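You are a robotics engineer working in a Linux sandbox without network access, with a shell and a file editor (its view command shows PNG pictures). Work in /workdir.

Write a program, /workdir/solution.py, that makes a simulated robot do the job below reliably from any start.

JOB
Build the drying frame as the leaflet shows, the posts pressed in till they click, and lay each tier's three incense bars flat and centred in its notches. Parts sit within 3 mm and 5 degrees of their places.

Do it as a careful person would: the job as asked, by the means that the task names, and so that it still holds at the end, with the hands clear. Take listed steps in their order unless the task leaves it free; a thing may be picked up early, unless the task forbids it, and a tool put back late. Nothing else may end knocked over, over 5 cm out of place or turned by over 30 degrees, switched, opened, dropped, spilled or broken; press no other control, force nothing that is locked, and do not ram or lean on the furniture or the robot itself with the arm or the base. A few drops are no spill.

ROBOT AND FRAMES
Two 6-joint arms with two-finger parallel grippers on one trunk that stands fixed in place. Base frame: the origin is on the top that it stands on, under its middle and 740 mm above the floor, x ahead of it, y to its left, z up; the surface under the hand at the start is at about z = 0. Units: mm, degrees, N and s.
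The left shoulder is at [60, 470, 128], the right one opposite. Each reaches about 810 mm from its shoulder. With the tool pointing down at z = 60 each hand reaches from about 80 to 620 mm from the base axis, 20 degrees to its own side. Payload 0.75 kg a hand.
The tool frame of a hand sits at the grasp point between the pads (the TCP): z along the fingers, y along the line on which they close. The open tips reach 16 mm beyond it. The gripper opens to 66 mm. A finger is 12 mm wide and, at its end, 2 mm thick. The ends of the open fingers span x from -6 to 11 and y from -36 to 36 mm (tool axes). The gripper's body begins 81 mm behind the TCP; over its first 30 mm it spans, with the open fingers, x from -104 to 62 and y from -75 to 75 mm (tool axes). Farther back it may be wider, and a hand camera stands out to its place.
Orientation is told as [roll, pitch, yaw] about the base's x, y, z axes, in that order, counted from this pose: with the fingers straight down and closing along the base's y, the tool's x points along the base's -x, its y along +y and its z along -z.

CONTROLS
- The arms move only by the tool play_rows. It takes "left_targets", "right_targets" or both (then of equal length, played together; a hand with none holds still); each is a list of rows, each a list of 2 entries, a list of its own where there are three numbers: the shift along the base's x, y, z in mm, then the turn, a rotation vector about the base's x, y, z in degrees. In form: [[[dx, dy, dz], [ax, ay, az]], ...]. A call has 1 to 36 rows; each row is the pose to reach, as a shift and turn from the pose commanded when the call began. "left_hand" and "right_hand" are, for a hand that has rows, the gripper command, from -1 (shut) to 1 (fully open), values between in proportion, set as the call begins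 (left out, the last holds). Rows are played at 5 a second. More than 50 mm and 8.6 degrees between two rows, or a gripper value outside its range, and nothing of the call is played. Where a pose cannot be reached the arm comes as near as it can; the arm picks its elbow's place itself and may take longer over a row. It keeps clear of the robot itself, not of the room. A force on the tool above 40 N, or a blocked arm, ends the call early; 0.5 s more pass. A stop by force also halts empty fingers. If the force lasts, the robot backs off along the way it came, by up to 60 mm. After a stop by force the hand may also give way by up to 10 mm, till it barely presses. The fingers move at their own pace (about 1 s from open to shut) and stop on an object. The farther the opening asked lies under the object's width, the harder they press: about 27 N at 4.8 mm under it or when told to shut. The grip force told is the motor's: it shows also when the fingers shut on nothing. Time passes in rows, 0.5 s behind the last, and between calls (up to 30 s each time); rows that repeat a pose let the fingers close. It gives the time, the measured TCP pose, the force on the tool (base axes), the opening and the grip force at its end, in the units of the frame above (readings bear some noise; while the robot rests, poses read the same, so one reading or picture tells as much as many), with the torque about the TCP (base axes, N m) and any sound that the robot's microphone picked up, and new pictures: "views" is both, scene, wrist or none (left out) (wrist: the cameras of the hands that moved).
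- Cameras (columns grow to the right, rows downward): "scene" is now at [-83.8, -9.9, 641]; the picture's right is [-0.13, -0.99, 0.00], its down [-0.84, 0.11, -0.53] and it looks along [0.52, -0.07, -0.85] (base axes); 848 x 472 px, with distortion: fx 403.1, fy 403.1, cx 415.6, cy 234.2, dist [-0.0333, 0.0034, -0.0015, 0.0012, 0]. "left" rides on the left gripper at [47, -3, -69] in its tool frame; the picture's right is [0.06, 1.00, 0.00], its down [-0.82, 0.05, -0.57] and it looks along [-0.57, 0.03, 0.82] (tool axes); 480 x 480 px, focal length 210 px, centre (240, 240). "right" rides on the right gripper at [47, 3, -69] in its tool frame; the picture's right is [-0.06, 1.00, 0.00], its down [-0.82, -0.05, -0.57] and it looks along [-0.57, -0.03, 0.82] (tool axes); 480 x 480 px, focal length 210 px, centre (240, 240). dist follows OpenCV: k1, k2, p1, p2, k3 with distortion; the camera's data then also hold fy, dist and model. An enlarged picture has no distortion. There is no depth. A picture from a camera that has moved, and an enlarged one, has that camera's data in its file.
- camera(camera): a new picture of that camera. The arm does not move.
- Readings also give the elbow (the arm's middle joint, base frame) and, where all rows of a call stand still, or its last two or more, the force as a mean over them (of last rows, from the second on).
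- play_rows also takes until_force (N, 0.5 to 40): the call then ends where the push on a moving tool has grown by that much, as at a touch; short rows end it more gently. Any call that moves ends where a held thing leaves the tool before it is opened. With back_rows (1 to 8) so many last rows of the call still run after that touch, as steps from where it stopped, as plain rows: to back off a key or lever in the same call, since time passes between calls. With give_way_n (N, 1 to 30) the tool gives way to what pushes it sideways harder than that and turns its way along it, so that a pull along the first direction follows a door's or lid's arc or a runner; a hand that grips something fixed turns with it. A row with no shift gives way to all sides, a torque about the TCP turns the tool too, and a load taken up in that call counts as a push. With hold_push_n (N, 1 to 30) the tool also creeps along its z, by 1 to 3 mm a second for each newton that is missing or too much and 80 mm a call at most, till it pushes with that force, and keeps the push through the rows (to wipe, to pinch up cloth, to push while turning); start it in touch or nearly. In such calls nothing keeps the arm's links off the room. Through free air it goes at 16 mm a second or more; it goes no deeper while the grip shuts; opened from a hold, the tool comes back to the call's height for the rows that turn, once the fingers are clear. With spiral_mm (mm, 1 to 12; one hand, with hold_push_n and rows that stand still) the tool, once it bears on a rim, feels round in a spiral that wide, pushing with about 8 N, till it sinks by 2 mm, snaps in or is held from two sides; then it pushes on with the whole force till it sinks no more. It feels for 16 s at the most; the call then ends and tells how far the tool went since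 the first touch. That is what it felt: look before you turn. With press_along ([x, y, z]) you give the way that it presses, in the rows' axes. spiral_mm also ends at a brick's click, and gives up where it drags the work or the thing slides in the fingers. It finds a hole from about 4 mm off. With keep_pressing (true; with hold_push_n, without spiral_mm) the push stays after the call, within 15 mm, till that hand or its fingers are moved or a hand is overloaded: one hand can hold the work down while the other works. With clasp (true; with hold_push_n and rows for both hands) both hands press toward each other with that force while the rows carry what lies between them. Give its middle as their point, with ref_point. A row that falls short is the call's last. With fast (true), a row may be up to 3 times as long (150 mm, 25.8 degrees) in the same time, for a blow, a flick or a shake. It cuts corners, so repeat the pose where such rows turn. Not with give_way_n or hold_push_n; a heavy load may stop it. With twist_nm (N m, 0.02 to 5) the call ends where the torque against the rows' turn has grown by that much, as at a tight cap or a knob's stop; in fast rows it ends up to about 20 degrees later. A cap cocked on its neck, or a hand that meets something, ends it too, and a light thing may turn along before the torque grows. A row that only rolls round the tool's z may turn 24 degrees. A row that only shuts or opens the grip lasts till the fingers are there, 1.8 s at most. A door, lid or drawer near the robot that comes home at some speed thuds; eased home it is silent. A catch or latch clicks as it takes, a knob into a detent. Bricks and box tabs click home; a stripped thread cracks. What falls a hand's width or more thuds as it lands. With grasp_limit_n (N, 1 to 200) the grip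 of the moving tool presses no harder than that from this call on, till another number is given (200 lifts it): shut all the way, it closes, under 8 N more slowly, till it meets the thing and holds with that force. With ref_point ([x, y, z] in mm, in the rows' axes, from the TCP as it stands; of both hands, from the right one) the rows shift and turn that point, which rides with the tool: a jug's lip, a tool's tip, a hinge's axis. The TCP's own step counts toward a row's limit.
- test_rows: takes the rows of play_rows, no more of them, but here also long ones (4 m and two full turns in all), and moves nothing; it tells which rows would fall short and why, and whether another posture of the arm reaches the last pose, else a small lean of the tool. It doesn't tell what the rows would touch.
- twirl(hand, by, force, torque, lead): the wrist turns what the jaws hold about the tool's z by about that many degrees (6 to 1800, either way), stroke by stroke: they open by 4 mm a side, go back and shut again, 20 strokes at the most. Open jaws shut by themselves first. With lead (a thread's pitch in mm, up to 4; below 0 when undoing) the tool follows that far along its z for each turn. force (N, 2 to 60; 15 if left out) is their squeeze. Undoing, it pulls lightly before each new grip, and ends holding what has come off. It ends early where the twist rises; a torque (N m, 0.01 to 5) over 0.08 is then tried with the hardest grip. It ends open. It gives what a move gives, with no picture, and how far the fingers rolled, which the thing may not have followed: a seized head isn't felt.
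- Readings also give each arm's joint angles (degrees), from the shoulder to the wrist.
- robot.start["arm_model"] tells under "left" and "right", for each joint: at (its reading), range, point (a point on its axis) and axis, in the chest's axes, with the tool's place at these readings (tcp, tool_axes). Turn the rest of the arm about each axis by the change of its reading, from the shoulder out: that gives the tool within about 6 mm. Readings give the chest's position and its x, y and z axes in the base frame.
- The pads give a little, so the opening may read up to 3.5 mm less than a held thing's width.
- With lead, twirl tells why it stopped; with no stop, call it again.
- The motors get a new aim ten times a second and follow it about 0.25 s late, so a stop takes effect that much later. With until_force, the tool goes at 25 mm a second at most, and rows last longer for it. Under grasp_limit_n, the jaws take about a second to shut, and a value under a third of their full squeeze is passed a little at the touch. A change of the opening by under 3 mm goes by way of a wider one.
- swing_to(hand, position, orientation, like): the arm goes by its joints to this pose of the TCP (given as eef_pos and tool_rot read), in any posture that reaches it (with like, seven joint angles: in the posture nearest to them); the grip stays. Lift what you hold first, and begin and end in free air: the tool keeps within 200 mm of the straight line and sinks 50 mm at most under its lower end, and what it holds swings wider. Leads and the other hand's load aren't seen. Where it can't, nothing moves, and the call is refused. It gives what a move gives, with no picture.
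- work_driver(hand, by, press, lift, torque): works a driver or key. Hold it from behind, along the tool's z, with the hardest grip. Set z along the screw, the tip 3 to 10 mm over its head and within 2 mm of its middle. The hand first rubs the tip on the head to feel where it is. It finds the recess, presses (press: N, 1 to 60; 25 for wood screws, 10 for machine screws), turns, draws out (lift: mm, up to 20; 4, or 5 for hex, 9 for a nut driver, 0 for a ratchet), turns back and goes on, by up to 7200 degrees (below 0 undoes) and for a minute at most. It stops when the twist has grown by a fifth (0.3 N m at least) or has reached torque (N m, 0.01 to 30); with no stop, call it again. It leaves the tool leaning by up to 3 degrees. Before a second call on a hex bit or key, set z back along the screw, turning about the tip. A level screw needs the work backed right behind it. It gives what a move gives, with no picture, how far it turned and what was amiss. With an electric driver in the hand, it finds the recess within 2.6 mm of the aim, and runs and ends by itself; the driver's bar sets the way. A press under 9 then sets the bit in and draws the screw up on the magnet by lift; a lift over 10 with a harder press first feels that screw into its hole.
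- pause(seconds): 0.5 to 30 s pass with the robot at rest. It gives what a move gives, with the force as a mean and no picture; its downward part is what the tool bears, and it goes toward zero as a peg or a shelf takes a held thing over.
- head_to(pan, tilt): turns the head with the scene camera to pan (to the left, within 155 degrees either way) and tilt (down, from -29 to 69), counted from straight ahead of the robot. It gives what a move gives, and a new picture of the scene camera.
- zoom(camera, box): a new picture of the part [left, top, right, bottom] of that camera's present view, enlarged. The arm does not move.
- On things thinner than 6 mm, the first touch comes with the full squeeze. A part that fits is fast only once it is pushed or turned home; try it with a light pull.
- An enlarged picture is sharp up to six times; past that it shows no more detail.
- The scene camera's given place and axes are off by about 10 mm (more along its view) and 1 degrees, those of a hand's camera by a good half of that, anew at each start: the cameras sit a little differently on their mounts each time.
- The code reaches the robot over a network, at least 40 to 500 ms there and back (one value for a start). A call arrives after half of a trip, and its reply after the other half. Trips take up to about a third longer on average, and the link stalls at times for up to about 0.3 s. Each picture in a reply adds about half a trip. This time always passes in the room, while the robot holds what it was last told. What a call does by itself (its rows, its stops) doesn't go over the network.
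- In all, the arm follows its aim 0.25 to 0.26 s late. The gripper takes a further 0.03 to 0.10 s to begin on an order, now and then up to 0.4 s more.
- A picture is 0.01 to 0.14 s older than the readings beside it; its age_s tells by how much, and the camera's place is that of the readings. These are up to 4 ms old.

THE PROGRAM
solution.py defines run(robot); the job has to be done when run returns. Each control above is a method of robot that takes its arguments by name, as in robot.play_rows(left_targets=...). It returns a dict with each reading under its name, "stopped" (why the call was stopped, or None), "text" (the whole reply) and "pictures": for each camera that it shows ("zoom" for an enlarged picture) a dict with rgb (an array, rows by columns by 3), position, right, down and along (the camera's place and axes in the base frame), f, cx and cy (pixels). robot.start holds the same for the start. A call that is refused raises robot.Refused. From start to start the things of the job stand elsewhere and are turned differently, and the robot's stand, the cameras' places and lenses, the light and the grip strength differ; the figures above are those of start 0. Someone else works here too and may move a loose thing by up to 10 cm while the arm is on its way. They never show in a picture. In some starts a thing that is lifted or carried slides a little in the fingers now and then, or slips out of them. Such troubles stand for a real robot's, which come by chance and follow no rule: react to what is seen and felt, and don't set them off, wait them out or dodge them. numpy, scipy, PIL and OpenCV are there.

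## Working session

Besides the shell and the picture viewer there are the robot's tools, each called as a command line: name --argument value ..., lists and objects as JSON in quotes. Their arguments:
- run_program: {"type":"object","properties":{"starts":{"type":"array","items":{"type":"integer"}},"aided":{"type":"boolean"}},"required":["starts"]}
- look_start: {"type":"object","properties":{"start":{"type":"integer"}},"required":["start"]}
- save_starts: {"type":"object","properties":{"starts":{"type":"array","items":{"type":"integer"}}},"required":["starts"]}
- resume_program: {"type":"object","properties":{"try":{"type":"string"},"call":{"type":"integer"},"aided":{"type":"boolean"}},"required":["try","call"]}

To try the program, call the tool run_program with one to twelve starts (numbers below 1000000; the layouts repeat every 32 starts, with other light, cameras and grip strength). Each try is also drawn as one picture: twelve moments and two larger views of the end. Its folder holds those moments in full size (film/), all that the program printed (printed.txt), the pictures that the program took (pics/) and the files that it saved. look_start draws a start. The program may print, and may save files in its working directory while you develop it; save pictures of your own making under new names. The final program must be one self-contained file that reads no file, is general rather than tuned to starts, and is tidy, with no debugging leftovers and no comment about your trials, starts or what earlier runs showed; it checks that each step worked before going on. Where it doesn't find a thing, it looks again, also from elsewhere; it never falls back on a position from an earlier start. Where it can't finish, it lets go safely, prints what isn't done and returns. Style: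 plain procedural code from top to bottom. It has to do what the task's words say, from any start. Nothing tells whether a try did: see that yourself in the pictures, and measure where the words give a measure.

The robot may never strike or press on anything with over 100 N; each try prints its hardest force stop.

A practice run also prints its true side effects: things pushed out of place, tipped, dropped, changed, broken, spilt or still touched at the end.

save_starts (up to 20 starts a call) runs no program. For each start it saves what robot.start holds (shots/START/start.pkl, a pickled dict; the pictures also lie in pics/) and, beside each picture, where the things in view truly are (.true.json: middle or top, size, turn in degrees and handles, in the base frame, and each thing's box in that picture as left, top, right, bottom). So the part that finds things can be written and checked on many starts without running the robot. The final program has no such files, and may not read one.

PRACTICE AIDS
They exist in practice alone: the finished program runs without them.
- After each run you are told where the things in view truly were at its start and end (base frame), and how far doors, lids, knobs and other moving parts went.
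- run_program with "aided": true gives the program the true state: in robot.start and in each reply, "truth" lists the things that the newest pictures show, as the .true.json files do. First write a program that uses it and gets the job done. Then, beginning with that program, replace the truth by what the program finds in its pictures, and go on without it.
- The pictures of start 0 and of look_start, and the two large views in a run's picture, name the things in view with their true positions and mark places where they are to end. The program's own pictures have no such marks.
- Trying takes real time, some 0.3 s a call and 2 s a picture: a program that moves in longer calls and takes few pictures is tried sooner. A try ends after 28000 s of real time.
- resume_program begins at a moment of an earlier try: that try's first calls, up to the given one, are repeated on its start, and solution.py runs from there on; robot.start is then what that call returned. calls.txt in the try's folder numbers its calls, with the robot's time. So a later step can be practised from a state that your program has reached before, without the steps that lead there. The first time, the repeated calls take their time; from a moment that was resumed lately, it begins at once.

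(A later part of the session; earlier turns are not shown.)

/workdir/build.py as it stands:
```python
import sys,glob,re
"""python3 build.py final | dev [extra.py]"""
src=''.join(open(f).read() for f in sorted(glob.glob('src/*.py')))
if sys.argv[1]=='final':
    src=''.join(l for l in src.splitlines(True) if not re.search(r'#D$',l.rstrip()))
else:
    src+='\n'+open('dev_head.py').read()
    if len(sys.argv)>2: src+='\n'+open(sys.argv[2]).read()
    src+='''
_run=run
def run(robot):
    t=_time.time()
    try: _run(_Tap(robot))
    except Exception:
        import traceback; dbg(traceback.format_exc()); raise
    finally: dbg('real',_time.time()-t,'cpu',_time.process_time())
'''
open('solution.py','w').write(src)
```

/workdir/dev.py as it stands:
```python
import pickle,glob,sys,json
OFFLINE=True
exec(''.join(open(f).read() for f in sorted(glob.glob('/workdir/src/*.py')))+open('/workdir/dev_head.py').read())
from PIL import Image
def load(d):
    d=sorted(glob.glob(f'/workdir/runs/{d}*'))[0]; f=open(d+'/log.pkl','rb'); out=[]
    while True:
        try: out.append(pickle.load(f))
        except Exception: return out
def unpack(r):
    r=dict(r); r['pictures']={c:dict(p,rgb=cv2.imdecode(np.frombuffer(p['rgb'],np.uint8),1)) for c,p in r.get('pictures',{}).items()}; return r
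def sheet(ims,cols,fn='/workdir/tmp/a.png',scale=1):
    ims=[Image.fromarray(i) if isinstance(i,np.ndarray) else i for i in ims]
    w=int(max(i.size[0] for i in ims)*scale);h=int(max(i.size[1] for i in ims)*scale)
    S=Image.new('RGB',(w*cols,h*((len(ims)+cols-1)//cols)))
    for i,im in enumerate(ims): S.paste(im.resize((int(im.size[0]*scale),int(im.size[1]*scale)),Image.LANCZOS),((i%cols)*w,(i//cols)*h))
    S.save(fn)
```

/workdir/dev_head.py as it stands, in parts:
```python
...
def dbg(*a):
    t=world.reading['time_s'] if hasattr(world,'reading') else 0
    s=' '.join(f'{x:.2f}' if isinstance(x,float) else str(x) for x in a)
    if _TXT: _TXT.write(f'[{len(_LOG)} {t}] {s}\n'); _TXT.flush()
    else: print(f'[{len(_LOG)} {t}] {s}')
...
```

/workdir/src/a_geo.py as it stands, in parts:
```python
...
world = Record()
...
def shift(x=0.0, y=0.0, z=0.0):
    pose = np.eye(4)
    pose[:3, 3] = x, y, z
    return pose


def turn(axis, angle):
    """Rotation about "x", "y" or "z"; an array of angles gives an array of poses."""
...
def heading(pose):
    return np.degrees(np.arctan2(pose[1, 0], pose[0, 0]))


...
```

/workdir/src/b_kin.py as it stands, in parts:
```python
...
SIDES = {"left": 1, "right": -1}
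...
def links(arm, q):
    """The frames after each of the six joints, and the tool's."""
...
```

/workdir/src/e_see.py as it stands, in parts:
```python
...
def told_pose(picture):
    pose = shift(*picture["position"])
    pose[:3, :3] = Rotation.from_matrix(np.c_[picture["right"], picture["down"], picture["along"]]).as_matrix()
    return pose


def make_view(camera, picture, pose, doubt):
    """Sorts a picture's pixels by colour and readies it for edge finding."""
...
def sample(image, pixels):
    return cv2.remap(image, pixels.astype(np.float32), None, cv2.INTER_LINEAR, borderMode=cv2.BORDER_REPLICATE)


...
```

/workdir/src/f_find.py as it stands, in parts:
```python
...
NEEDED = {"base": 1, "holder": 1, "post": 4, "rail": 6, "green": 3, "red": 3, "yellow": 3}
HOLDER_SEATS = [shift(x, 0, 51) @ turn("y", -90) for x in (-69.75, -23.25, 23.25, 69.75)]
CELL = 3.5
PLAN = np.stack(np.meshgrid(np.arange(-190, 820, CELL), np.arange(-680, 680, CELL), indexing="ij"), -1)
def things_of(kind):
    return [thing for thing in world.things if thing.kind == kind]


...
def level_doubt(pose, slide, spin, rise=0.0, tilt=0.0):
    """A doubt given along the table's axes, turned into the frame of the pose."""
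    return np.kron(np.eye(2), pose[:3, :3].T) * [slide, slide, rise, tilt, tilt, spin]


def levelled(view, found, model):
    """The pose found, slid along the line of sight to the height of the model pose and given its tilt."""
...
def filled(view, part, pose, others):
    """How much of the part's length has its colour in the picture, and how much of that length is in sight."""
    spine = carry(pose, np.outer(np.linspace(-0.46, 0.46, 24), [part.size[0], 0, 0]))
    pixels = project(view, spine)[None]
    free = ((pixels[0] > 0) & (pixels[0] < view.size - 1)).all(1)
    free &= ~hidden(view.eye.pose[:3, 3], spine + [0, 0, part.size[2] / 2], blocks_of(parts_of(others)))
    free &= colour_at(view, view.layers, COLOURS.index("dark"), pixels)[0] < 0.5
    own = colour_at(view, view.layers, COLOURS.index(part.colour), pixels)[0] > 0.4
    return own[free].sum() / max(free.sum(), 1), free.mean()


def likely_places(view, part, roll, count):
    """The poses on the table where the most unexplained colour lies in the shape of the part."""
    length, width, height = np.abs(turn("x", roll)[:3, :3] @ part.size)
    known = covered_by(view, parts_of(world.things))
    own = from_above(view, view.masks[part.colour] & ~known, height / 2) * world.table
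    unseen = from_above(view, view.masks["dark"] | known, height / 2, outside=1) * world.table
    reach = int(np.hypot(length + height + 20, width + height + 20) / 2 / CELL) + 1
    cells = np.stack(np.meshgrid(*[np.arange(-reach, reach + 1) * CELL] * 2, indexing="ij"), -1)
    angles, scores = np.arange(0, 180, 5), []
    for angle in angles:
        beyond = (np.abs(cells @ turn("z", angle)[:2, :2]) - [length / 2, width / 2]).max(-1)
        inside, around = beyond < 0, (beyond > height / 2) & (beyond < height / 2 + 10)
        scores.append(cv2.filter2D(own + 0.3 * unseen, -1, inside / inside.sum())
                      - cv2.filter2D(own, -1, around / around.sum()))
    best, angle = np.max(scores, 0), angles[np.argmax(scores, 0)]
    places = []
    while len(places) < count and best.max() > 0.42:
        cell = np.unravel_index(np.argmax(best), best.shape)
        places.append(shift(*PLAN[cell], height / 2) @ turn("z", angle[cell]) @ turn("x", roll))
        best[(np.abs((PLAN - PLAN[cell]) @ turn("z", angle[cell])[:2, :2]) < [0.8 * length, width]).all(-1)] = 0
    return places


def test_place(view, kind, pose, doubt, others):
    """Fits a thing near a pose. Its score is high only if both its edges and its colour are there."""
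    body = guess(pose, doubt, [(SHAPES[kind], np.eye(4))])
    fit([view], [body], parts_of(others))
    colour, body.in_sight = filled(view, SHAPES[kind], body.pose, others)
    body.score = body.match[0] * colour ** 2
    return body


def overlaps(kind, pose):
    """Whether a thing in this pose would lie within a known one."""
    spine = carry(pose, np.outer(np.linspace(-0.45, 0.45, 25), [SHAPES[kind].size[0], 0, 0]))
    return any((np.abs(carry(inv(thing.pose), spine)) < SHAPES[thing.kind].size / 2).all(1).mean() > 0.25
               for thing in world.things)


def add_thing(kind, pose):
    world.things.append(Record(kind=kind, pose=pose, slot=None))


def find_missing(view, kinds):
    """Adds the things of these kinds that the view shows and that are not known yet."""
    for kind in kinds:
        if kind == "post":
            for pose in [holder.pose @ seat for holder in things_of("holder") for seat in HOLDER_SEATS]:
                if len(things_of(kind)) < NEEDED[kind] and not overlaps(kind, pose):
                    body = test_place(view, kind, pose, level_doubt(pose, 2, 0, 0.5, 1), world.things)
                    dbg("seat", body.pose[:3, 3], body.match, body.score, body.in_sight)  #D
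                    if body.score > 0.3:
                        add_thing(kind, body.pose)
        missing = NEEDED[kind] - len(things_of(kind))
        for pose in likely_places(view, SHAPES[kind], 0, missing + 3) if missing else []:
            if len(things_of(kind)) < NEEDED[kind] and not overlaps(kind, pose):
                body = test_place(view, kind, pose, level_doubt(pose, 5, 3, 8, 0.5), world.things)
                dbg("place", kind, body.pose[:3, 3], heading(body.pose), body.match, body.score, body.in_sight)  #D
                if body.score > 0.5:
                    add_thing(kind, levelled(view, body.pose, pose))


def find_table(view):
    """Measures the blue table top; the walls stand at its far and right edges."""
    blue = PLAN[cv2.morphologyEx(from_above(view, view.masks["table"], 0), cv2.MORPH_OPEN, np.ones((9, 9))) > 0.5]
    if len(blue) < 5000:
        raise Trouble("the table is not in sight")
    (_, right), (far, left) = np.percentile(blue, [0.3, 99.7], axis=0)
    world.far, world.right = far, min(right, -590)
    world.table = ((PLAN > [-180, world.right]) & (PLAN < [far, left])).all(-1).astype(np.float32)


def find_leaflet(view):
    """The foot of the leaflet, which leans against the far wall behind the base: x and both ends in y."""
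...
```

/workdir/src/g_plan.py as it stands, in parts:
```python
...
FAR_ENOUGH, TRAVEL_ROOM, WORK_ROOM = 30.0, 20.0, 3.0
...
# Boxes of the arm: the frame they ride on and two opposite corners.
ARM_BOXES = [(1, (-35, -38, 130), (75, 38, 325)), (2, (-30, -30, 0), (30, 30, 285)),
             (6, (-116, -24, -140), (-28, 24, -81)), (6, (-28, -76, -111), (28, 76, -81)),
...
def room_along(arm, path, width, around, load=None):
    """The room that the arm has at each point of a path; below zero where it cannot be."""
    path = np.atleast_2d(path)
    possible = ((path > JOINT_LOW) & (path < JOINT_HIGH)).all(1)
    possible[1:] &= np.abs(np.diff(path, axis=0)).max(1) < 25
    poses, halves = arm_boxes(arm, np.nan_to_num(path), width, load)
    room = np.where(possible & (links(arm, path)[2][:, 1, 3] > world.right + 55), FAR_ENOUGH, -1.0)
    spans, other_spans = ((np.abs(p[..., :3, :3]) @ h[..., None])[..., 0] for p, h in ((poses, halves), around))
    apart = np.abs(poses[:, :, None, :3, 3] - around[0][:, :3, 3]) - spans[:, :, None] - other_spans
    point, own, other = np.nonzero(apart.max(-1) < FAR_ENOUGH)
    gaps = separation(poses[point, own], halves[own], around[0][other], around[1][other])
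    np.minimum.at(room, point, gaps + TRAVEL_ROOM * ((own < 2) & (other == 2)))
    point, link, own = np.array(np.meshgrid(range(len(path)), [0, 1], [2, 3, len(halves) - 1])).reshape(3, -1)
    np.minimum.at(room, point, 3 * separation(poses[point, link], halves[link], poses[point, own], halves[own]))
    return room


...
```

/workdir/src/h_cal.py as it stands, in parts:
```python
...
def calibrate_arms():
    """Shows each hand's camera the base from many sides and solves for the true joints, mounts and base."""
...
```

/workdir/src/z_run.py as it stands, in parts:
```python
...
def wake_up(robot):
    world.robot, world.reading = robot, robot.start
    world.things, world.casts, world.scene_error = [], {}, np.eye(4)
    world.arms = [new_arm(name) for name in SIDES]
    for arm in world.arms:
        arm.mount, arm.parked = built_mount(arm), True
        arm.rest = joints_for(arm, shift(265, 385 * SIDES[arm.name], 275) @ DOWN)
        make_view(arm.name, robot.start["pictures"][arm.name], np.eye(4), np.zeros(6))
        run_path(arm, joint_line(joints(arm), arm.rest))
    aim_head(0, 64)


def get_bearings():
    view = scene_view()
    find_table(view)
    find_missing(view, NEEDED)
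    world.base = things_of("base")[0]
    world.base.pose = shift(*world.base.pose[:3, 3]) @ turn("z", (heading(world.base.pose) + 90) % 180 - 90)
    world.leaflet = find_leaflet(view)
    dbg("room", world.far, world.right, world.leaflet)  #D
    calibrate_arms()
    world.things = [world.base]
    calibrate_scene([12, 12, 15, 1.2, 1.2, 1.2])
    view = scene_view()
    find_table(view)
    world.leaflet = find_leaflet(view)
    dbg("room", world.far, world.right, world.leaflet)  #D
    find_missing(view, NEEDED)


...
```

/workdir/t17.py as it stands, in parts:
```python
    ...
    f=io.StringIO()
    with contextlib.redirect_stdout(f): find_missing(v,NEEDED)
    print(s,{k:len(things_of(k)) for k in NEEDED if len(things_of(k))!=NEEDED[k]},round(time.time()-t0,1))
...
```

```bash
cd /workdir; python3 - <<'E'
s=open('src/f_find.py').read()
a=s.index("    reach = int(np.hypot(length"); b=s.index("def test_place")
s=s[:a]+'''    near = cv2.dilate(own, np.ones((15, 15))) > 0.5
    cells = np.argwhere(near & (own + unseen > 0.5))
    cells = cells[::len(cells) // 5000 + 1]
    if not len(cells):
        return []
    along, across = (np.linspace(-1, 1, int(side / 14) + 2) for side in (length, width))
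    inside = np.array([(u * (length / 2 - 4), v * (width / 2 - 4)) for u in along for v in across])
    around = np.array([(u, v) for u in along for v in (-1, 1)] + [(u, v * 0.5) for u in (-1, 1) for v in across])
    around = around * (np.array([length, width]) / 2 + height / 2 + 5)

    def mean_over(image, points, angle):
        return sample(image, (cells[:, None] + points @ turn("z", angle)[:2, :2].T / CELL)[..., ::-1]).mean(1)

    angles, evidence = np.arange(0, 180, 4), own + 0.3 * unseen
    scores = np.array([mean_over(evidence, inside, angle) - mean_over(own, around, angle) for angle in angles])
    best, angles, points, places = scores.max(0), angles[scores.argmax(0)], PLAN[tuple(cells.T)], []
    while len(places) < count and best.max() > 0.42:
        top = np.argmax(best)
        level = turn("z", angles[top])
        places.append(shift(*points[top], height / 2) @ level @ turn("x", roll))
        best[(np.abs((points - points[top]) @ level[:2, :2]) < [0.8 * length, width]).all(1)] = 0
    return places


'''+s[b:]
a=s.index("def find_missing"); b=s.index("def find_table")
s=s[:a]+'''def lacking(kind):
    return NEEDED[kind] - len(things_of(kind))


def find_seated_posts(view):
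    for pose in [holder.pose @ seat for holder in things_of("holder") for seat in HOLDER_SEATS]:
        if lacking("post") and not overlaps("post", pose):
            body = test_place(view, "post", pose, level_doubt(pose, 2, 0, 0.5, 1), world.things)
            dbg("seat", body.pose[:3, 3], body.match, body.score, body.in_sight)  #D
            if body.score > 0.3:
                add_thing("post", body.pose)


def find_lying(view, kind):
    for pose in likely_places(view, SHAPES[kind], 0, lacking(kind) + 3) if lacking(kind) else []:
        if lacking(kind) and not overlaps(kind, pose):
            body = test_place(view, kind, pose, level_doubt(pose, 5, 3, 8, 0.5), world.things)
            dbg("place", kind, body.pose[:3, 3], heading(body.pose), body.match, body.score, body.in_sight)  #D
            if body.score > 0.5:
                add_thing(kind, levelled(view, body.pose, pose))


def find_missing(view):
    """Adds the things that the view shows and that are not known yet."""
    find_lying(view, "base")
    find_lying(view, "holder")
    find_seated_posts(view)
    for kind in ("rail", *TIERS):
        find_lying(view, kind)


'''+s[b:]
s=s.replace('''    (_, right), (far, left) = np.percentile(blue, [0.3, 99.7], axis=0)
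    world.far, world.right = far, min(right, -590)
    world.table = ((PLAN > [-180, world.right]) & (PLAN < [far, left])).all(-1).astype(np.float32)
''','''    low, high = np.percentile(blue, [0.1, 99.9], axis=0)
    world.far, world.right = high[0], min(low[1], -585)
    world.table = ((PLAN > low) & (PLAN < high)).all(-1).astype(np.float32)
''')
s=s.replace("spine + [0, 0, part.size[2] / 2], blocks_of","spine, blocks_of")
open('src/f_find.py','w').write(s)
s=open('src/g_plan.py').read()
s=s.replace("(1, (-35, -38, 130), (75, 38, 325))","(1, (-25, -36, 130), (75, 36, 315))")
s=s.replace("possible & (links(arm, path)[2][:, 1, 3] > world.right + 55)","possible").replace("gaps + TRAVEL_ROOM * ((own < 2) & (other == 2))","gaps")
open('src/g_plan.py','w').write(s)
s=open('src/z_run.py').read()
s=s.replace("shift(265, 385 * SIDES[arm.name], 275)","shift(290, 400 * SIDES[arm.name], 275)").replace("find_missing(view, NEEDED)","find_missing(view)")
s=s.replace("""    world.leaflet = find_leaflet(view)
    dbg("room", world.far, world.right, world.leaflet)  #D
    calibrate_arms()""","""    world.leaflet, world.right = find_leaflet(view), max(world.right, -600)
    dbg("room", world.far, world.right, world.leaflet)  #D
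    calibrate_arms()""")
open('src/z_run.py','w').write(s)
E
sed -i 's/find_missing(v,NEEDED)/find_missing(v)/; s/shift(265, 385/shift(290, 400/' t17.py; python3 t17.py 1 4 13 19; python3 build.py dev
```

```text
1 {'post': 3} 3.8
769.0 -669.5 [ 552.5 -341.5  262.5] [430.96 -56.83]
left [30.] [54, 30, 27, 58, 30, 22, 30, 80] 0.5809433460235596
right [30.] [66, 39, 33, 41, 29, 37, 43, 80] 1.34920334815979
4 {'yellow': 1} 4.6
692.0 -638.0 [ 496.5 -271.5  171.5] [377.21 -33.37]
left [30.] [37, 33, 25, 62, 31, 38, 25, 80] 1.1485967636108398
right [30.] [65, 37, 36, 53, 30, 38, 29, 78] 1.740828037261963
13 {'post': 3, 'rail': 5, 'yellow': 2} 5.1
769.0 -655.5 [ 559.5  -261.    252.28] [450.97 -78.85]
left [30.] [66, 22, 28, 33, 32, 32, 19, 84] 0.6441481113433838
right [30.] [67, 42, 32, 43, 26, 37, 43, 82] 1.8588483333587646
19 {} 4.9
594.0 -589.0 [ 363.5 -149.   301. ] [250.66   2.48]
left [30.] [46, 41, 32, 77, 40, 30, 44, 75] 1.3389132022857666
right [30.] [56, 25, 34, 44, 25, 48, 41, 85] 2.7395169734954834
```

run_program --starts '[4,7,13,19]'

```text
start 4: the program ran to its end; ended at 171 s after 52 calls; force stops 0; side effects: none; picture: runs/009_start4/film.png
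truly, at the start (base frame, mm): drying frame base middle [416.0, -33.0, 12.0], turned -87.0 degrees; notched rail middle [419.0, 108.0, 14.0], turned 0.0 degrees; notched rail middle [381.0, -186.0, 14.0], turned -2.0 degrees; fresh pine bar middle [65.0, 154.0, 6.0], turned -58.0 degrees; fresh pine bar middle [223.0, 164.0, 6.0], turned -73.0 degrees; fresh pine bar middle [289.0, 149.0, 6.0], turned -91.0 degrees; notched rail middle [410.0, 152.0, 14.0], turned 0.0 degrees; notched rail middle [110.0, -178.0, 14.0], turned 66.0 degrees; fresh rose bar middle [155.0, 7.0, 6.0], turned -83.0 degrees; fresh rose bar middle [245.0, -54.0, 6.0], turned -91.0 degrees; fresh rose bar middle [276.0, -32.0, 6.0], turned -90.0 degrees; notched rail middle [416.0, 208.0, 14.0], turned 178.0 degrees; notched rail middle [414.0, -274.0, 14.0], turned -172.0 degrees; fresh sandalwood bar middle [193.0, -267.0, 6.0], turned -102.0 degrees; fresh sandalwood bar middle [294.0, -352.0, 6.0], turned -82.0 degrees; fresh sandalwood bar middle [473.0, -387.0, 6.0], turned -177.0 degrees
truly, at the end (base frame, mm): drying frame base middle [416.0, -33.0, 12.0], turned -87.0 degrees; notched rail middle [419.0, 108.0, 14.0], turned 0.0 degrees; notched rail middle [381.0, -186.0, 14.0], turned -2.0 degrees; fresh pine bar middle [65.0, 154.0, 6.0], turned -58.0 degrees; fresh pine bar middle [223.0, 164.0, 6.0], turned -73.0 degrees; fresh pine bar middle [289.0, 149.0, 6.0], turned -91.0 degrees; notched rail middle [410.0, 152.0, 14.0], turned 0.0 degrees; notched rail middle [110.0, -178.0, 14.0], turned 66.0 degrees; fresh rose bar middle [155.0, 7.0, 6.0], turned -83.0 degrees; fresh rose bar middle [245.0, -54.0, 6.0], turned -91.0 degrees; fresh rose bar middle [276.0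, -32.0, 6.0], turned -90.0 degrees; notched rail middle [416.0, 208.0, 14.0], turned 178.0 degrees; notched rail middle [414.0, -274.0, 14.0], turned -172.0 degrees; fresh sandalwood bar middle [193.0, -267.0, 6.0], turned -102.0 degrees; fresh sandalwood bar middle [294.0, -352.0, 6.0], turned -82.0 degrees; fresh sandalwood bar middle [473.0, -387.0, 6.0], turned -177.0 degrees

start 7: the program ran to its end; ended at 179 s after 52 calls; force stops 0; side effects: none; picture: runs/009_start7/film.png
truly, at the start (base frame, mm): drying frame base middle [379.0, -57.0, 12.0], turned -88.0 degrees; notched rail middle [407.0, 415.0, 14.0], turned -63.0 degrees; notched rail middle [360.0, -190.0, 14.0], turned 0.0 degrees; fresh pine bar middle [48.0, 229.0, 6.0], turned 16.0 degrees; fresh pine bar middle [192.0, 212.0, 6.0], turned -90.0 degrees; fresh pine bar middle [245.0, 177.0, 6.0], turned 99.0 degrees; notched rail middle [363.0, 151.0, 14.0], turned 21.0 degrees; notched rail middle [302.0, -331.0, 14.0], turned -91.0 degrees; fresh rose bar middle [103.0, -71.0, 6.0], turned -109.0 degrees; fresh rose bar middle [181.0, -37.0, 6.0], turned -95.0 degrees; fresh rose bar middle [230.0, -71.0, 6.0], turned -85.0 degrees; notched rail middle [269.0, 366.0, 14.0], turned -5.0 degrees; notched rail middle [528.0, -328.0, 14.0], turned -153.0 degrees; fresh sandalwood bar middle [103.0, -267.0, 6.0], turned 51.0 degrees; fresh sandalwood bar middle [195.0, -275.0, 6.0], turned -87.0 degrees; fresh sandalwood bar middle [364.0, -345.0, 6.0], turned 108.0 degrees
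truly, at the end (base frame, mm): drying frame base middle [379.0, -57.0, 12.0], turned -88.0 degrees; notched rail middle [407.0, 415.0, 14.0], turned -63.0 degrees; notched rail middle [360.0, -190.0, 14.0], turned 0.0 degrees; fresh pine bar middle [48.0, 229.0, 6.0], turned 16.0 degrees; fresh pine bar middle [192.0, 212.0, 6.0], turned -90.0 degrees; fresh pine bar middle [245.0, 177.0, 6.0], turned 99.0 degrees; notched rail middle [363.0, 151.0, 14.0], turned 21.0 degrees; notched rail middle [302.0, -331.0, 14.0], turned -91.0 degrees; fresh rose bar middle [103.0, -71.0, 6.0], turned -109.0 degrees; fresh rose bar middle [181.0, -37.0, 6.0], turned -95.0 degrees; fresh rose bar middle [230.0, -71.0, 6.0], turned -85.0 degrees; notched rail middle [269.0, 366.0, 14.0], turned -5.0 degrees; notched rail middle [528.0, -328.0, 14.0], turned -153.0 degrees; fresh sandalwood bar middle [103.0, -267.0, 6.0], turned 51.0 degrees; fresh sandalwood bar middle [195.0, -275.0, 6.0], turned -87.0 degrees; fresh sandalwood bar middle [364.0, -345.0, 6.0], turned 108.0 degrees

start 13: the program ran to its end; ended at 160 s after 52 calls; force stops 0; side effects: none; picture: runs/009_start13/film.png
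truly, at the start (base frame, mm): drying frame base middle [432.0, -72.0, 12.0], turned -90.0 degrees; notched rail middle [567.0, 273.0, 14.0], turned -68.0 degrees; notched rail middle [459.0, -393.0, 14.0], turned -13.0 degrees; fresh pine bar middle [431.0, 81.0, 6.0], turned 8.0 degrees; fresh pine bar middle [181.0, 156.0, 6.0], turned -103.0 degrees; fresh pine bar middle [424.0, 367.0, 6.0], turned 163.0 degrees; notched rail middle [353.0, 148.0, 14.0], turned 4.0 degrees; notched rail middle [432.0, -222.0, 14.0], turned -8.0 degrees; fresh rose bar middle [192.0, -74.0, 6.0], turned -91.0 degrees; fresh rose bar middle [119.0, -135.0, 6.0], turned 101.0 degrees; fresh rose bar middle [302.0, -19.0, 6.0], turned -94.0 degrees; notched rail middle [396.0, 209.0, 14.0], turned 0.0 degrees; notched rail middle [421.0, -297.0, 14.0], turned 167.0 degrees; fresh sandalwood bar middle [252.0, -374.0, 6.0], turned 89.0 degrees; fresh sandalwood bar middle [255.0, -47.0, 6.0], turned -84.0 degrees; fresh sandalwood bar middle [314.0, -288.0, 6.0], turned -95.0 degrees
truly, at the end (base frame, mm): drying frame base middle [432.0, -72.0, 12.0], turned -90.0 degrees; notched rail middle [567.0, 273.0, 14.0], turned -68.0 degrees; notched rail middle [459.0, -393.0, 14.0], turned -13.0 degrees; fresh pine bar middle [431.0, 81.0, 6.0], turned 8.0 degrees; fresh pine bar middle [181.0, 156.0, 6.0], turned -103.0 degrees; fresh pine bar middle [424.0, 367.0, 6.0], turned 163.0 degrees; notched rail middle [353.0, 148.0, 14.0], turned 4.0 degrees; notched rail middle [432.0, -222.0, 14.0], turned -8.0 degrees; fresh rose bar middle [192.0, -74.0, 6.0], turned -91.0 degrees; fresh rose bar middle [119.0, -135.0, 6.0], turned 101.0 degrees; fresh rose bar middle [302.0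, -19.0, 6.0], turned -94.0 degrees; notched rail middle [396.0, 209.0, 14.0], turned 0.0 degrees; notched rail middle [421.0, -297.0, 14.0], turned 167.0 degrees; fresh sandalwood bar middle [252.0, -374.0, 6.0], turned 89.0 degrees; fresh sandalwood bar middle [255.0, -47.0, 6.0], turned -84.0 degrees; fresh sandalwood bar middle [314.0, -288.0, 6.0], turned -95.0 degrees

start 19: the program ran to its end; ended at 171 s after 52 calls; force stops 0; side effects: none; picture: runs/009_start19/film.png
truly, at the start (base frame, mm): drying frame base middle [257.0, -2.0, 12.0], turned -87.0 degrees; notched rail middle [264.0, 133.0, 14.0], turned -4.0 degrees; notched rail middle [-67.0, -144.0, 14.0], turned 84.0 degrees; fresh pine bar middle [52.0, 238.0, 6.0], turned -84.0 degrees; fresh pine bar middle [99.0, 253.0, 6.0], turned -93.0 degrees; fresh pine bar middle [137.0, 205.0, 6.0], turned -90.0 degrees; notched rail middle [269.0, 258.0, 14.0], turned -173.0 degrees; notched rail middle [263.0, -157.0, 14.0], turned 6.0 degrees; fresh rose bar middle [84.0, 19.0, 6.0], turned -93.0 degrees; fresh rose bar middle [-71.0, 247.0, 6.0], turned 53.0 degrees; fresh rose bar middle [131.0, 13.0, 6.0], turned -87.0 degrees; notched rail middle [333.0, 435.0, 14.0], turned 34.0 degrees; notched rail middle [333.0, -279.0, 14.0], turned -72.0 degrees; fresh sandalwood bar middle [2.0, -189.0, 6.0], turned -95.0 degrees; fresh sandalwood bar middle [79.0, -207.0, 6.0], turned -101.0 degrees; fresh sandalwood bar middle [152.0, -204.0, 6.0], turned -82.0 degrees
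truly, at the end (base frame, mm): drying frame base middle [257.0, -2.0, 12.0], turned -87.0 degrees; notched rail middle [264.0, 133.0, 14.0], turned -4.0 degrees; notched rail middle [-67.0, -144.0, 14.0], turned 84.0 degrees; fresh pine bar middle [52.0, 238.0, 6.0], turned -84.0 degrees; fresh pine bar middle [99.0, 253.0, 6.0], turned -93.0 degrees; fresh pine bar middle [137.0, 205.0, 6.0], turned -90.0 degrees; notched rail middle [269.0, 258.0, 14.0], turned -173.0 degrees; notched rail middle [263.0, -157.0, 14.0], turned 6.0 degrees; fresh rose bar middle [84.0, 19.0, 6.0], turned -93.0 degrees; fresh rose bar middle [-71.0, 247.0, 6.0], turned 53.0 degrees; fresh rose bar middle [131.0, 13.0, 6.0], turned -87.0 degrees; notched rail middle [333.0, 435.0, 14.0], turned 34.0 degrees; notched rail middle [333.0, -279.0, 14.0], turned -72.0 degrees; fresh sandalwood bar middle [2.0, -189.0, 6.0], turned -95.0 degrees; fresh sandalwood bar middle [79.0, -207.0, 6.0], turned -101.0 degrees; fresh sandalwood bar middle [152.0, -204.0, 6.0], turned -82.0 degrees
```

```bash
cd /workdir; grep -v ' eye \| place \| seat ' runs/009_start4/dbg.txt | cut -c1-700; grep ' eye ' runs/009_start4/dbg.txt | sed -n '1,14p;29,42p' | cut -c1-120;  for s in 7 13 19; do grep  'calibration\|scene cam\|real' runs/009_start$s/dbg.txt | sed 's/\] \[ *[0-9][^]]*\] base/] base/' | cut -c1-400; grep ' eye ' runs/009_start$s/dbg.txt | tail -28 | awk '{printf "%s ", $(NF-1)}'; echo; done
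cat > cmp.py <<'E'
import sys,glob,json,re,numpy as np
KN={'base':'base','rail':'rail','pine':'green','rose':'red','sandal':'yellow'}
for d in sorted(glob.glob(f'runs/{sys.argv[1]}_*')):
    s=d.split('start')[1]; tr=json.load(open(glob.glob(f'shots/{s}/pics/*scene*.true.json')[0])); tr=tr if isinstance(tr,list) else tr['things']
    l=[l for l in open(d+'/dbg.txt') if "('base'" in l][0]; T=eval(l.split('] ',1)[1]); o=[]
    for k,p,a in T:
        c=[(round(np.hypot(*(np.array(p)-x['centre'][:2]))),round((a-x['yaw']+90)%180-90)) for x in tr if any(n in x['name'] and b==k for n,b in KN.items())]
        o.append(f'{k[0]}{min(c) if c else p}')
    print(s,len(T),' '.join(o))
E
python3 cmp.py 009
```

```text
[4 8.8] room 692.00 -600 (np.float64(496.5), np.float64(-262.155), np.float64(171.5))
[50 163.6] calibration [-0.57 -0.02 -0.56 -0.4  -1.26 -2.2  -3.66  4.72 -4.93 -0.55  0.16  0.59 -0.01  0.22 -0.36 -1.9   1.73  2.72 -0.27  5.52 -1.29 -0.65 -0.15 -0.28 38.19 -7.39 -0.68] [0.1  0.15 0.21 0.08 0.11 0.24 0.31 0.21 0.29 0.08 0.12 0.07 0.11 0.15 0.2  0.08 0.11 0.25 0.34 0.26 0.37 0.09 0.13 0.09 0.96 0.78 0.18] base [416.55 -38.33  12.  ] 2.64
[51 163.6] scene camera [ -0.67 -14.11  10.92   1.41   0.27   0.63] [0.97]
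[52 163.6] room 748.00 -648.50 (np.float64(538.5), np.float64(-275.0), np.float64(168.0))
[52 163.6] [('base', [417.0, -38.0], 3), ('holder', [383.0, 307.0], 10), ('post', [315.0, 295.0], 130), ('post', [360.0, 302.0], -86), ('post', [406.0, 310.0], -126), ('post', [451.0, 318.0], 168), ('rail', [419.0, 203.0], -3), ('rail', [380.0, -191.0], 177), ('rail', [413.0, -280.0], 8), ('rail', [110.0, -181.0], 65), ('rail', [413.0, 148.0], 0), ('rail', [421.0, 103.0], 0), ('green', [290.0, 146.0], 88), ('green', [224.0, 161.0], 106), ('green', [66.0, 152.0], 121), ('red', [156.0, 4.0], 98), ('red', [244.0, -58.0], 89), ('red', [277.0, -36.0], 88), ('yellow', [467.0, -392.0], 2), ('yellow', [294.0, -361.0], 100)]
[52 163.6] real 184.87 cpu 50.04
[7 26.2] eye left True [-4.11  3.95 -1.48 -0.37 -0.06  0.22] [0.98] [57.]
[7 26.2] eye left False [ -2.2  -10.18 -45.47   0.16   0.4   -2.43] [0.96] [196.]
[10 33.8] eye left True [ 1.    1.11 -4.55 -0.25  0.02  0.44] [1.] [64.]
[10 33.8] eye left False [-1.02  7.18  1.52 -0.34 -0.08 -0.55] [1.] [161.]
[13 41.0] eye left True [ 0.09 -0.14 -0.64 -0.18 -0.01  0.08] [1.] [64.]
[13 41.0] eye left False [ 0.74  0.89 -0.23  0.08  0.02 -0.31] [0.77] [196.]
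[16 51.2] eye left True [ 0.27 -1.84 -0.48  0.07  0.01 -0.01] [0.21] [63.]
[16 51.2] eye left False [ 0.82 -1.51  0.01 -0.87 -0.16  0.03] [0.9] [182.]
[19 59.0] eye left True [-0.03 -0.04 -0.24 -0.02 -0.    0.05] [1.] [64.]
[19 59.0] eye left False [-0.16 -0.94 -0.35 -0.18  0.05  0.03] [0.95] [185.]
[22 69.5] eye left True [ 0.09 -1.66 -0.85  0.06  0.   -0.  ] [0.33] [64.]
[22 69.5] eye left False [ 0.1  -1.99  0.09 -0.25  0.01 -0.05] [0.87] [187.]
[25 76.6] eye left True [-0.02  0.02 -0.01 -0.    0.01 -0.01] [0.91] [64.]
[25 76.6] eye left False [ 0.4  -0.83 -0.76 -0.2  -0.    0.04] [1.] [194.]
[50 163.6] eye left True [-0.02 -0.1   0.18 -0.03  0.01  0.05] [0.98] [64.]
[50 163.6] eye left False [-0.66  1.17 -0.2   0.14  0.04 -0.02] [0.94] [196.]
[50 163.6] eye left True [ 0.01 -0.04 -0.03 -0.04  0.01  0.01] [1.] [64.]
[50 163.6] eye left False [ 0.26  0.63  0.4  -0.02  0.02  0.07] [1.] [162.]
[50 163.6] eye left True [-0.01 -0.01 -0.1  -0.    0.01  0.02] [1.] [64.]
[50 163.6] eye left False [ 0.4   0.64 -0.53  0.13 -0.03 -0.09] [0.78] [196.]
[50 163.6] eye left True [ 0.25 -1.92 -0.5   0.07  0.01 -0.01] [0.21] [63.]
[50 163.6] eye left False [ 0.48 -0.92 -0.72 -0.26 -0.06 -0.1 ] [0.9] [182.]
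[50 163.6] eye left True [-0.04 -0.   -0.12 -0.01  0.    0.03] [1.] [64.]
[50 163.6] eye left False [-0.14 -0.94 -0.45 -0.12 -0.02  0.  ] [0.95] [185.]
[50 163.6] eye left True [ 0.08 -1.68 -0.79  0.07  0.   -0.  ] [0.33] [64.]
[50 163.6] eye left False [-0.13 -1.31  0.   -0.17  0.08 -0.01] [0.87] [187.]
[50 163.6] eye left True [-0.02  0.01  0.03 -0.    0.01 -0.01] [0.94] [64.]
[50 163.6] eye left False [ 0.21 -0.73 -0.68 -0.18  0.01  0.04] [1.] [194.]
[50 170.2] calibration [  0.21  -0.1    0.19   0.04  -0.36   1.55  -4.23   1.47   0.94  -0.18   0.24  -0.02  -1.14  -0.12  -0.25   2.67  -0.03   0.68  -4.62   1.48   0.68   0.22  -0.12   0.    -0.57 -14.5   -1.02] base [382.2 -56.6  12. ] 1.73
[51 170.2] scene camera [ -1.28   2.07 -12.36   0.     0.98   0.74] [1.]
[52 170.2] real 190.82 cpu 50.18
[0.98] [0.93] [0.81] [0.97] [0.98] [0.95] [0.73] [0.98] [0.95] [1.] [0.7] [0.99] [1.] [1.] [0.23] [0.96] [0.7] [0.94] [1.] [0.99] [0.3] [0.97] [0.73] [1.] [0.19] [0.92] [0.39] [0.93] 
[50 154.7] calibration [ 1.92 -0.63  0.54 -4.09 -0.58 -0.78 -0.17 -1.6   6.97  0.44 -0.71 -0.1   0.21 -0.03  0.11 -0.37 -2.28 -3.69 -2.12 -3.44 -3.09  0.54 -0.01 -0.11 -6.6   9.08  0.49] base [438.28 -71.06  12.  ] 0.59
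[51 154.7] scene camera [  3.63  -1.05 -14.36  -0.67  -0.88  -0.26] [0.94]
[52 154.7] real 176.51 cpu 46.03
[0.66] [0.99] [0.14] [0.91] [0.97] [1.] [0.89] [0.98] [0.39] [1.] [0.36] [0.93] [0.22] [0.92] [0.69] [1.] [0.] [0.93] [0.19] [0.91] [0.86] [0.68] [0.28] [1.] [0.27] [0.76] [0.19] [0.97] 
[50 163.0] calibration [ -1.23   0.35  -0.04   4.04  -1.37  -0.67   0.1   -1.71 -14.35   0.5    0.14  -0.18  -1.1   -0.09   0.1    3.3   -1.24   3.44   0.4    0.31   2.79   0.25  -0.02  -0.53  10.85  -1.2    0.24] base [260.52   1.3   12.  ] 2.59
[51 163.0] scene camera [ -0.36 -11.96   4.52  -0.17   0.13  -0.3 ] [0.98]
[52 163.0] real 192.49 cpu 51.81
[0.98] [1.] [1.] [0.83] [0.98] [1.] [1.] [0.92] [1.] [0.98] [1.] [0.99] [0.97] [1.] [0.98] [0.99] [0.98] [0.92] [1.] [0.96] [1.] [0.73] [1.] [0.95] [0.95] [0.99] [0.4] [0.99] 
13 21 b(6, -89) h[417.0, 276.0] p[347.0, 275.0] p[394.0, 276.0] p[440.0, 277.0] p[486.0, 277.0] r(12, 0) r(9, 1) r(11, 1) r(4, 2) r(5, 0) r(10, 2) g(3, 0) g(2, 1) g(2, 1) r(6, 0) r(5, 1) r(8, 1) y(13, 5) y(11, 1) y(5, 1)
19 21 b(5, -90) h[263.0, 330.0] p[193.0, 328.0] p[239.0, 329.0] p[286.0, 331.0] p[332.0, 332.0] r(4, -1) r(6, 0) r(4, 0) r(5, 1) r(6, 1) r(6, 0) g(6, -1) g(6, -2) g(6, -2) r(6, 1) r(6, -1) r(6, 0) y(6, 2) y(7, 2) y(6, 0)
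4 20 b(5, -90) h[383.0, 307.0] p[315.0, 295.0] p[360.0, 302.0] p[406.0, 310.0] p[451.0, 318.0] r(6, -1) r(5, -1) r(6, 0) r(3, -1) r(5, 0) r(5, 0) g(3, -1) g(3, -1) g(2, -1) r(3, 1) r(4, 0) r(4, -2) y(8, -1) y(9, 2)
7 19 b(3, -90) h[388.0, 259.0] p[320.0, 245.0] p[365.0, 254.0] p[410.0, 263.0] p[456.0, 273.0] r(5, 0) r(2, 0) r(2, 0) r(4, -1) r(5, 0) r(2, 0) g(6, 0) g(4, 0) g(4, 0) r(3, -1) r(3, 1) r(4, 0) y(6, 0)
```

```bash
cd /workdir; cat > t19.py <<'E'
exec(open('dev.py').read())
PAL={'table':(60,120,255),'green':(0,255,0),'yellow':(255,255,0),'wood':(255,140,0),'brown':(120,60,0),'red':(255,0,0),'dark':(0,0,0)}
def labels(v):
    im=np.full(v.rgb.shape,255,np.uint8)
    for k,c in PAL.items(): im[v.masks[k]]=c
    return im
def views(run):
    L=load(run); world.casts={}; out=[]
    for h in SIDES: make_view(h,unpack(L[0][2])['pictures'][h],np.eye(4),np.zeros(6))
    for i,(n,k,r) in enumerate(L):
        if i and r.get('pictures'):
            for c,p in unpack(r)['pictures'].items(): out.append((i,k.get('camera',c),p))
    return out
if __name__=='__main__':
    ims=[]
    for run,ix in (('009_start13',(2,6)),('009_start4',(4,)),('009_start7',(8,))):
        V=views(run); make_view('scene',V[0][2],np.eye(4),np.zeros(6))
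        for i in ix:
            j,c,p=V[i+1]; v=make_view(c,p,told_pose(p),np.zeros(6)); ims+=[v.rgb,labels(v)]; print(world.casts)
    sheet(ims,4,scale=.8); ims=[]
    for run in ('009_start7','009_start4'):
        V=views(run); make_view('scene',V[0][2],np.eye(4),np.zeros(6)); j,c,p=V[-1]; v=make_view(c,p,told_pose(p),np.zeros(6)); ims+=[v.rgb,labels(v)]
    sheet(ims,2,'tmp/b.png',scale=.9)
E
python3 t19.py
```

```text
{'right': (np.float32(0.038412288), np.float32(-0.04713642)), 'scene': (np.float32(0.027492717), np.float32(-0.05919563))}
{'right': (np.float32(0.038412288), np.float32(-0.04713642)), 'scene': (np.float32(0.027492717), np.float32(-0.05919563))}
{'left': (np.float32(0.0060293227), np.float32(-0.0030952618)), 'right': (np.float32(-0.026512906), np.float32(0.10551489)), 'scene': (np.float32(-0.03578596), np.float32(0.0069531277))}
{}
```

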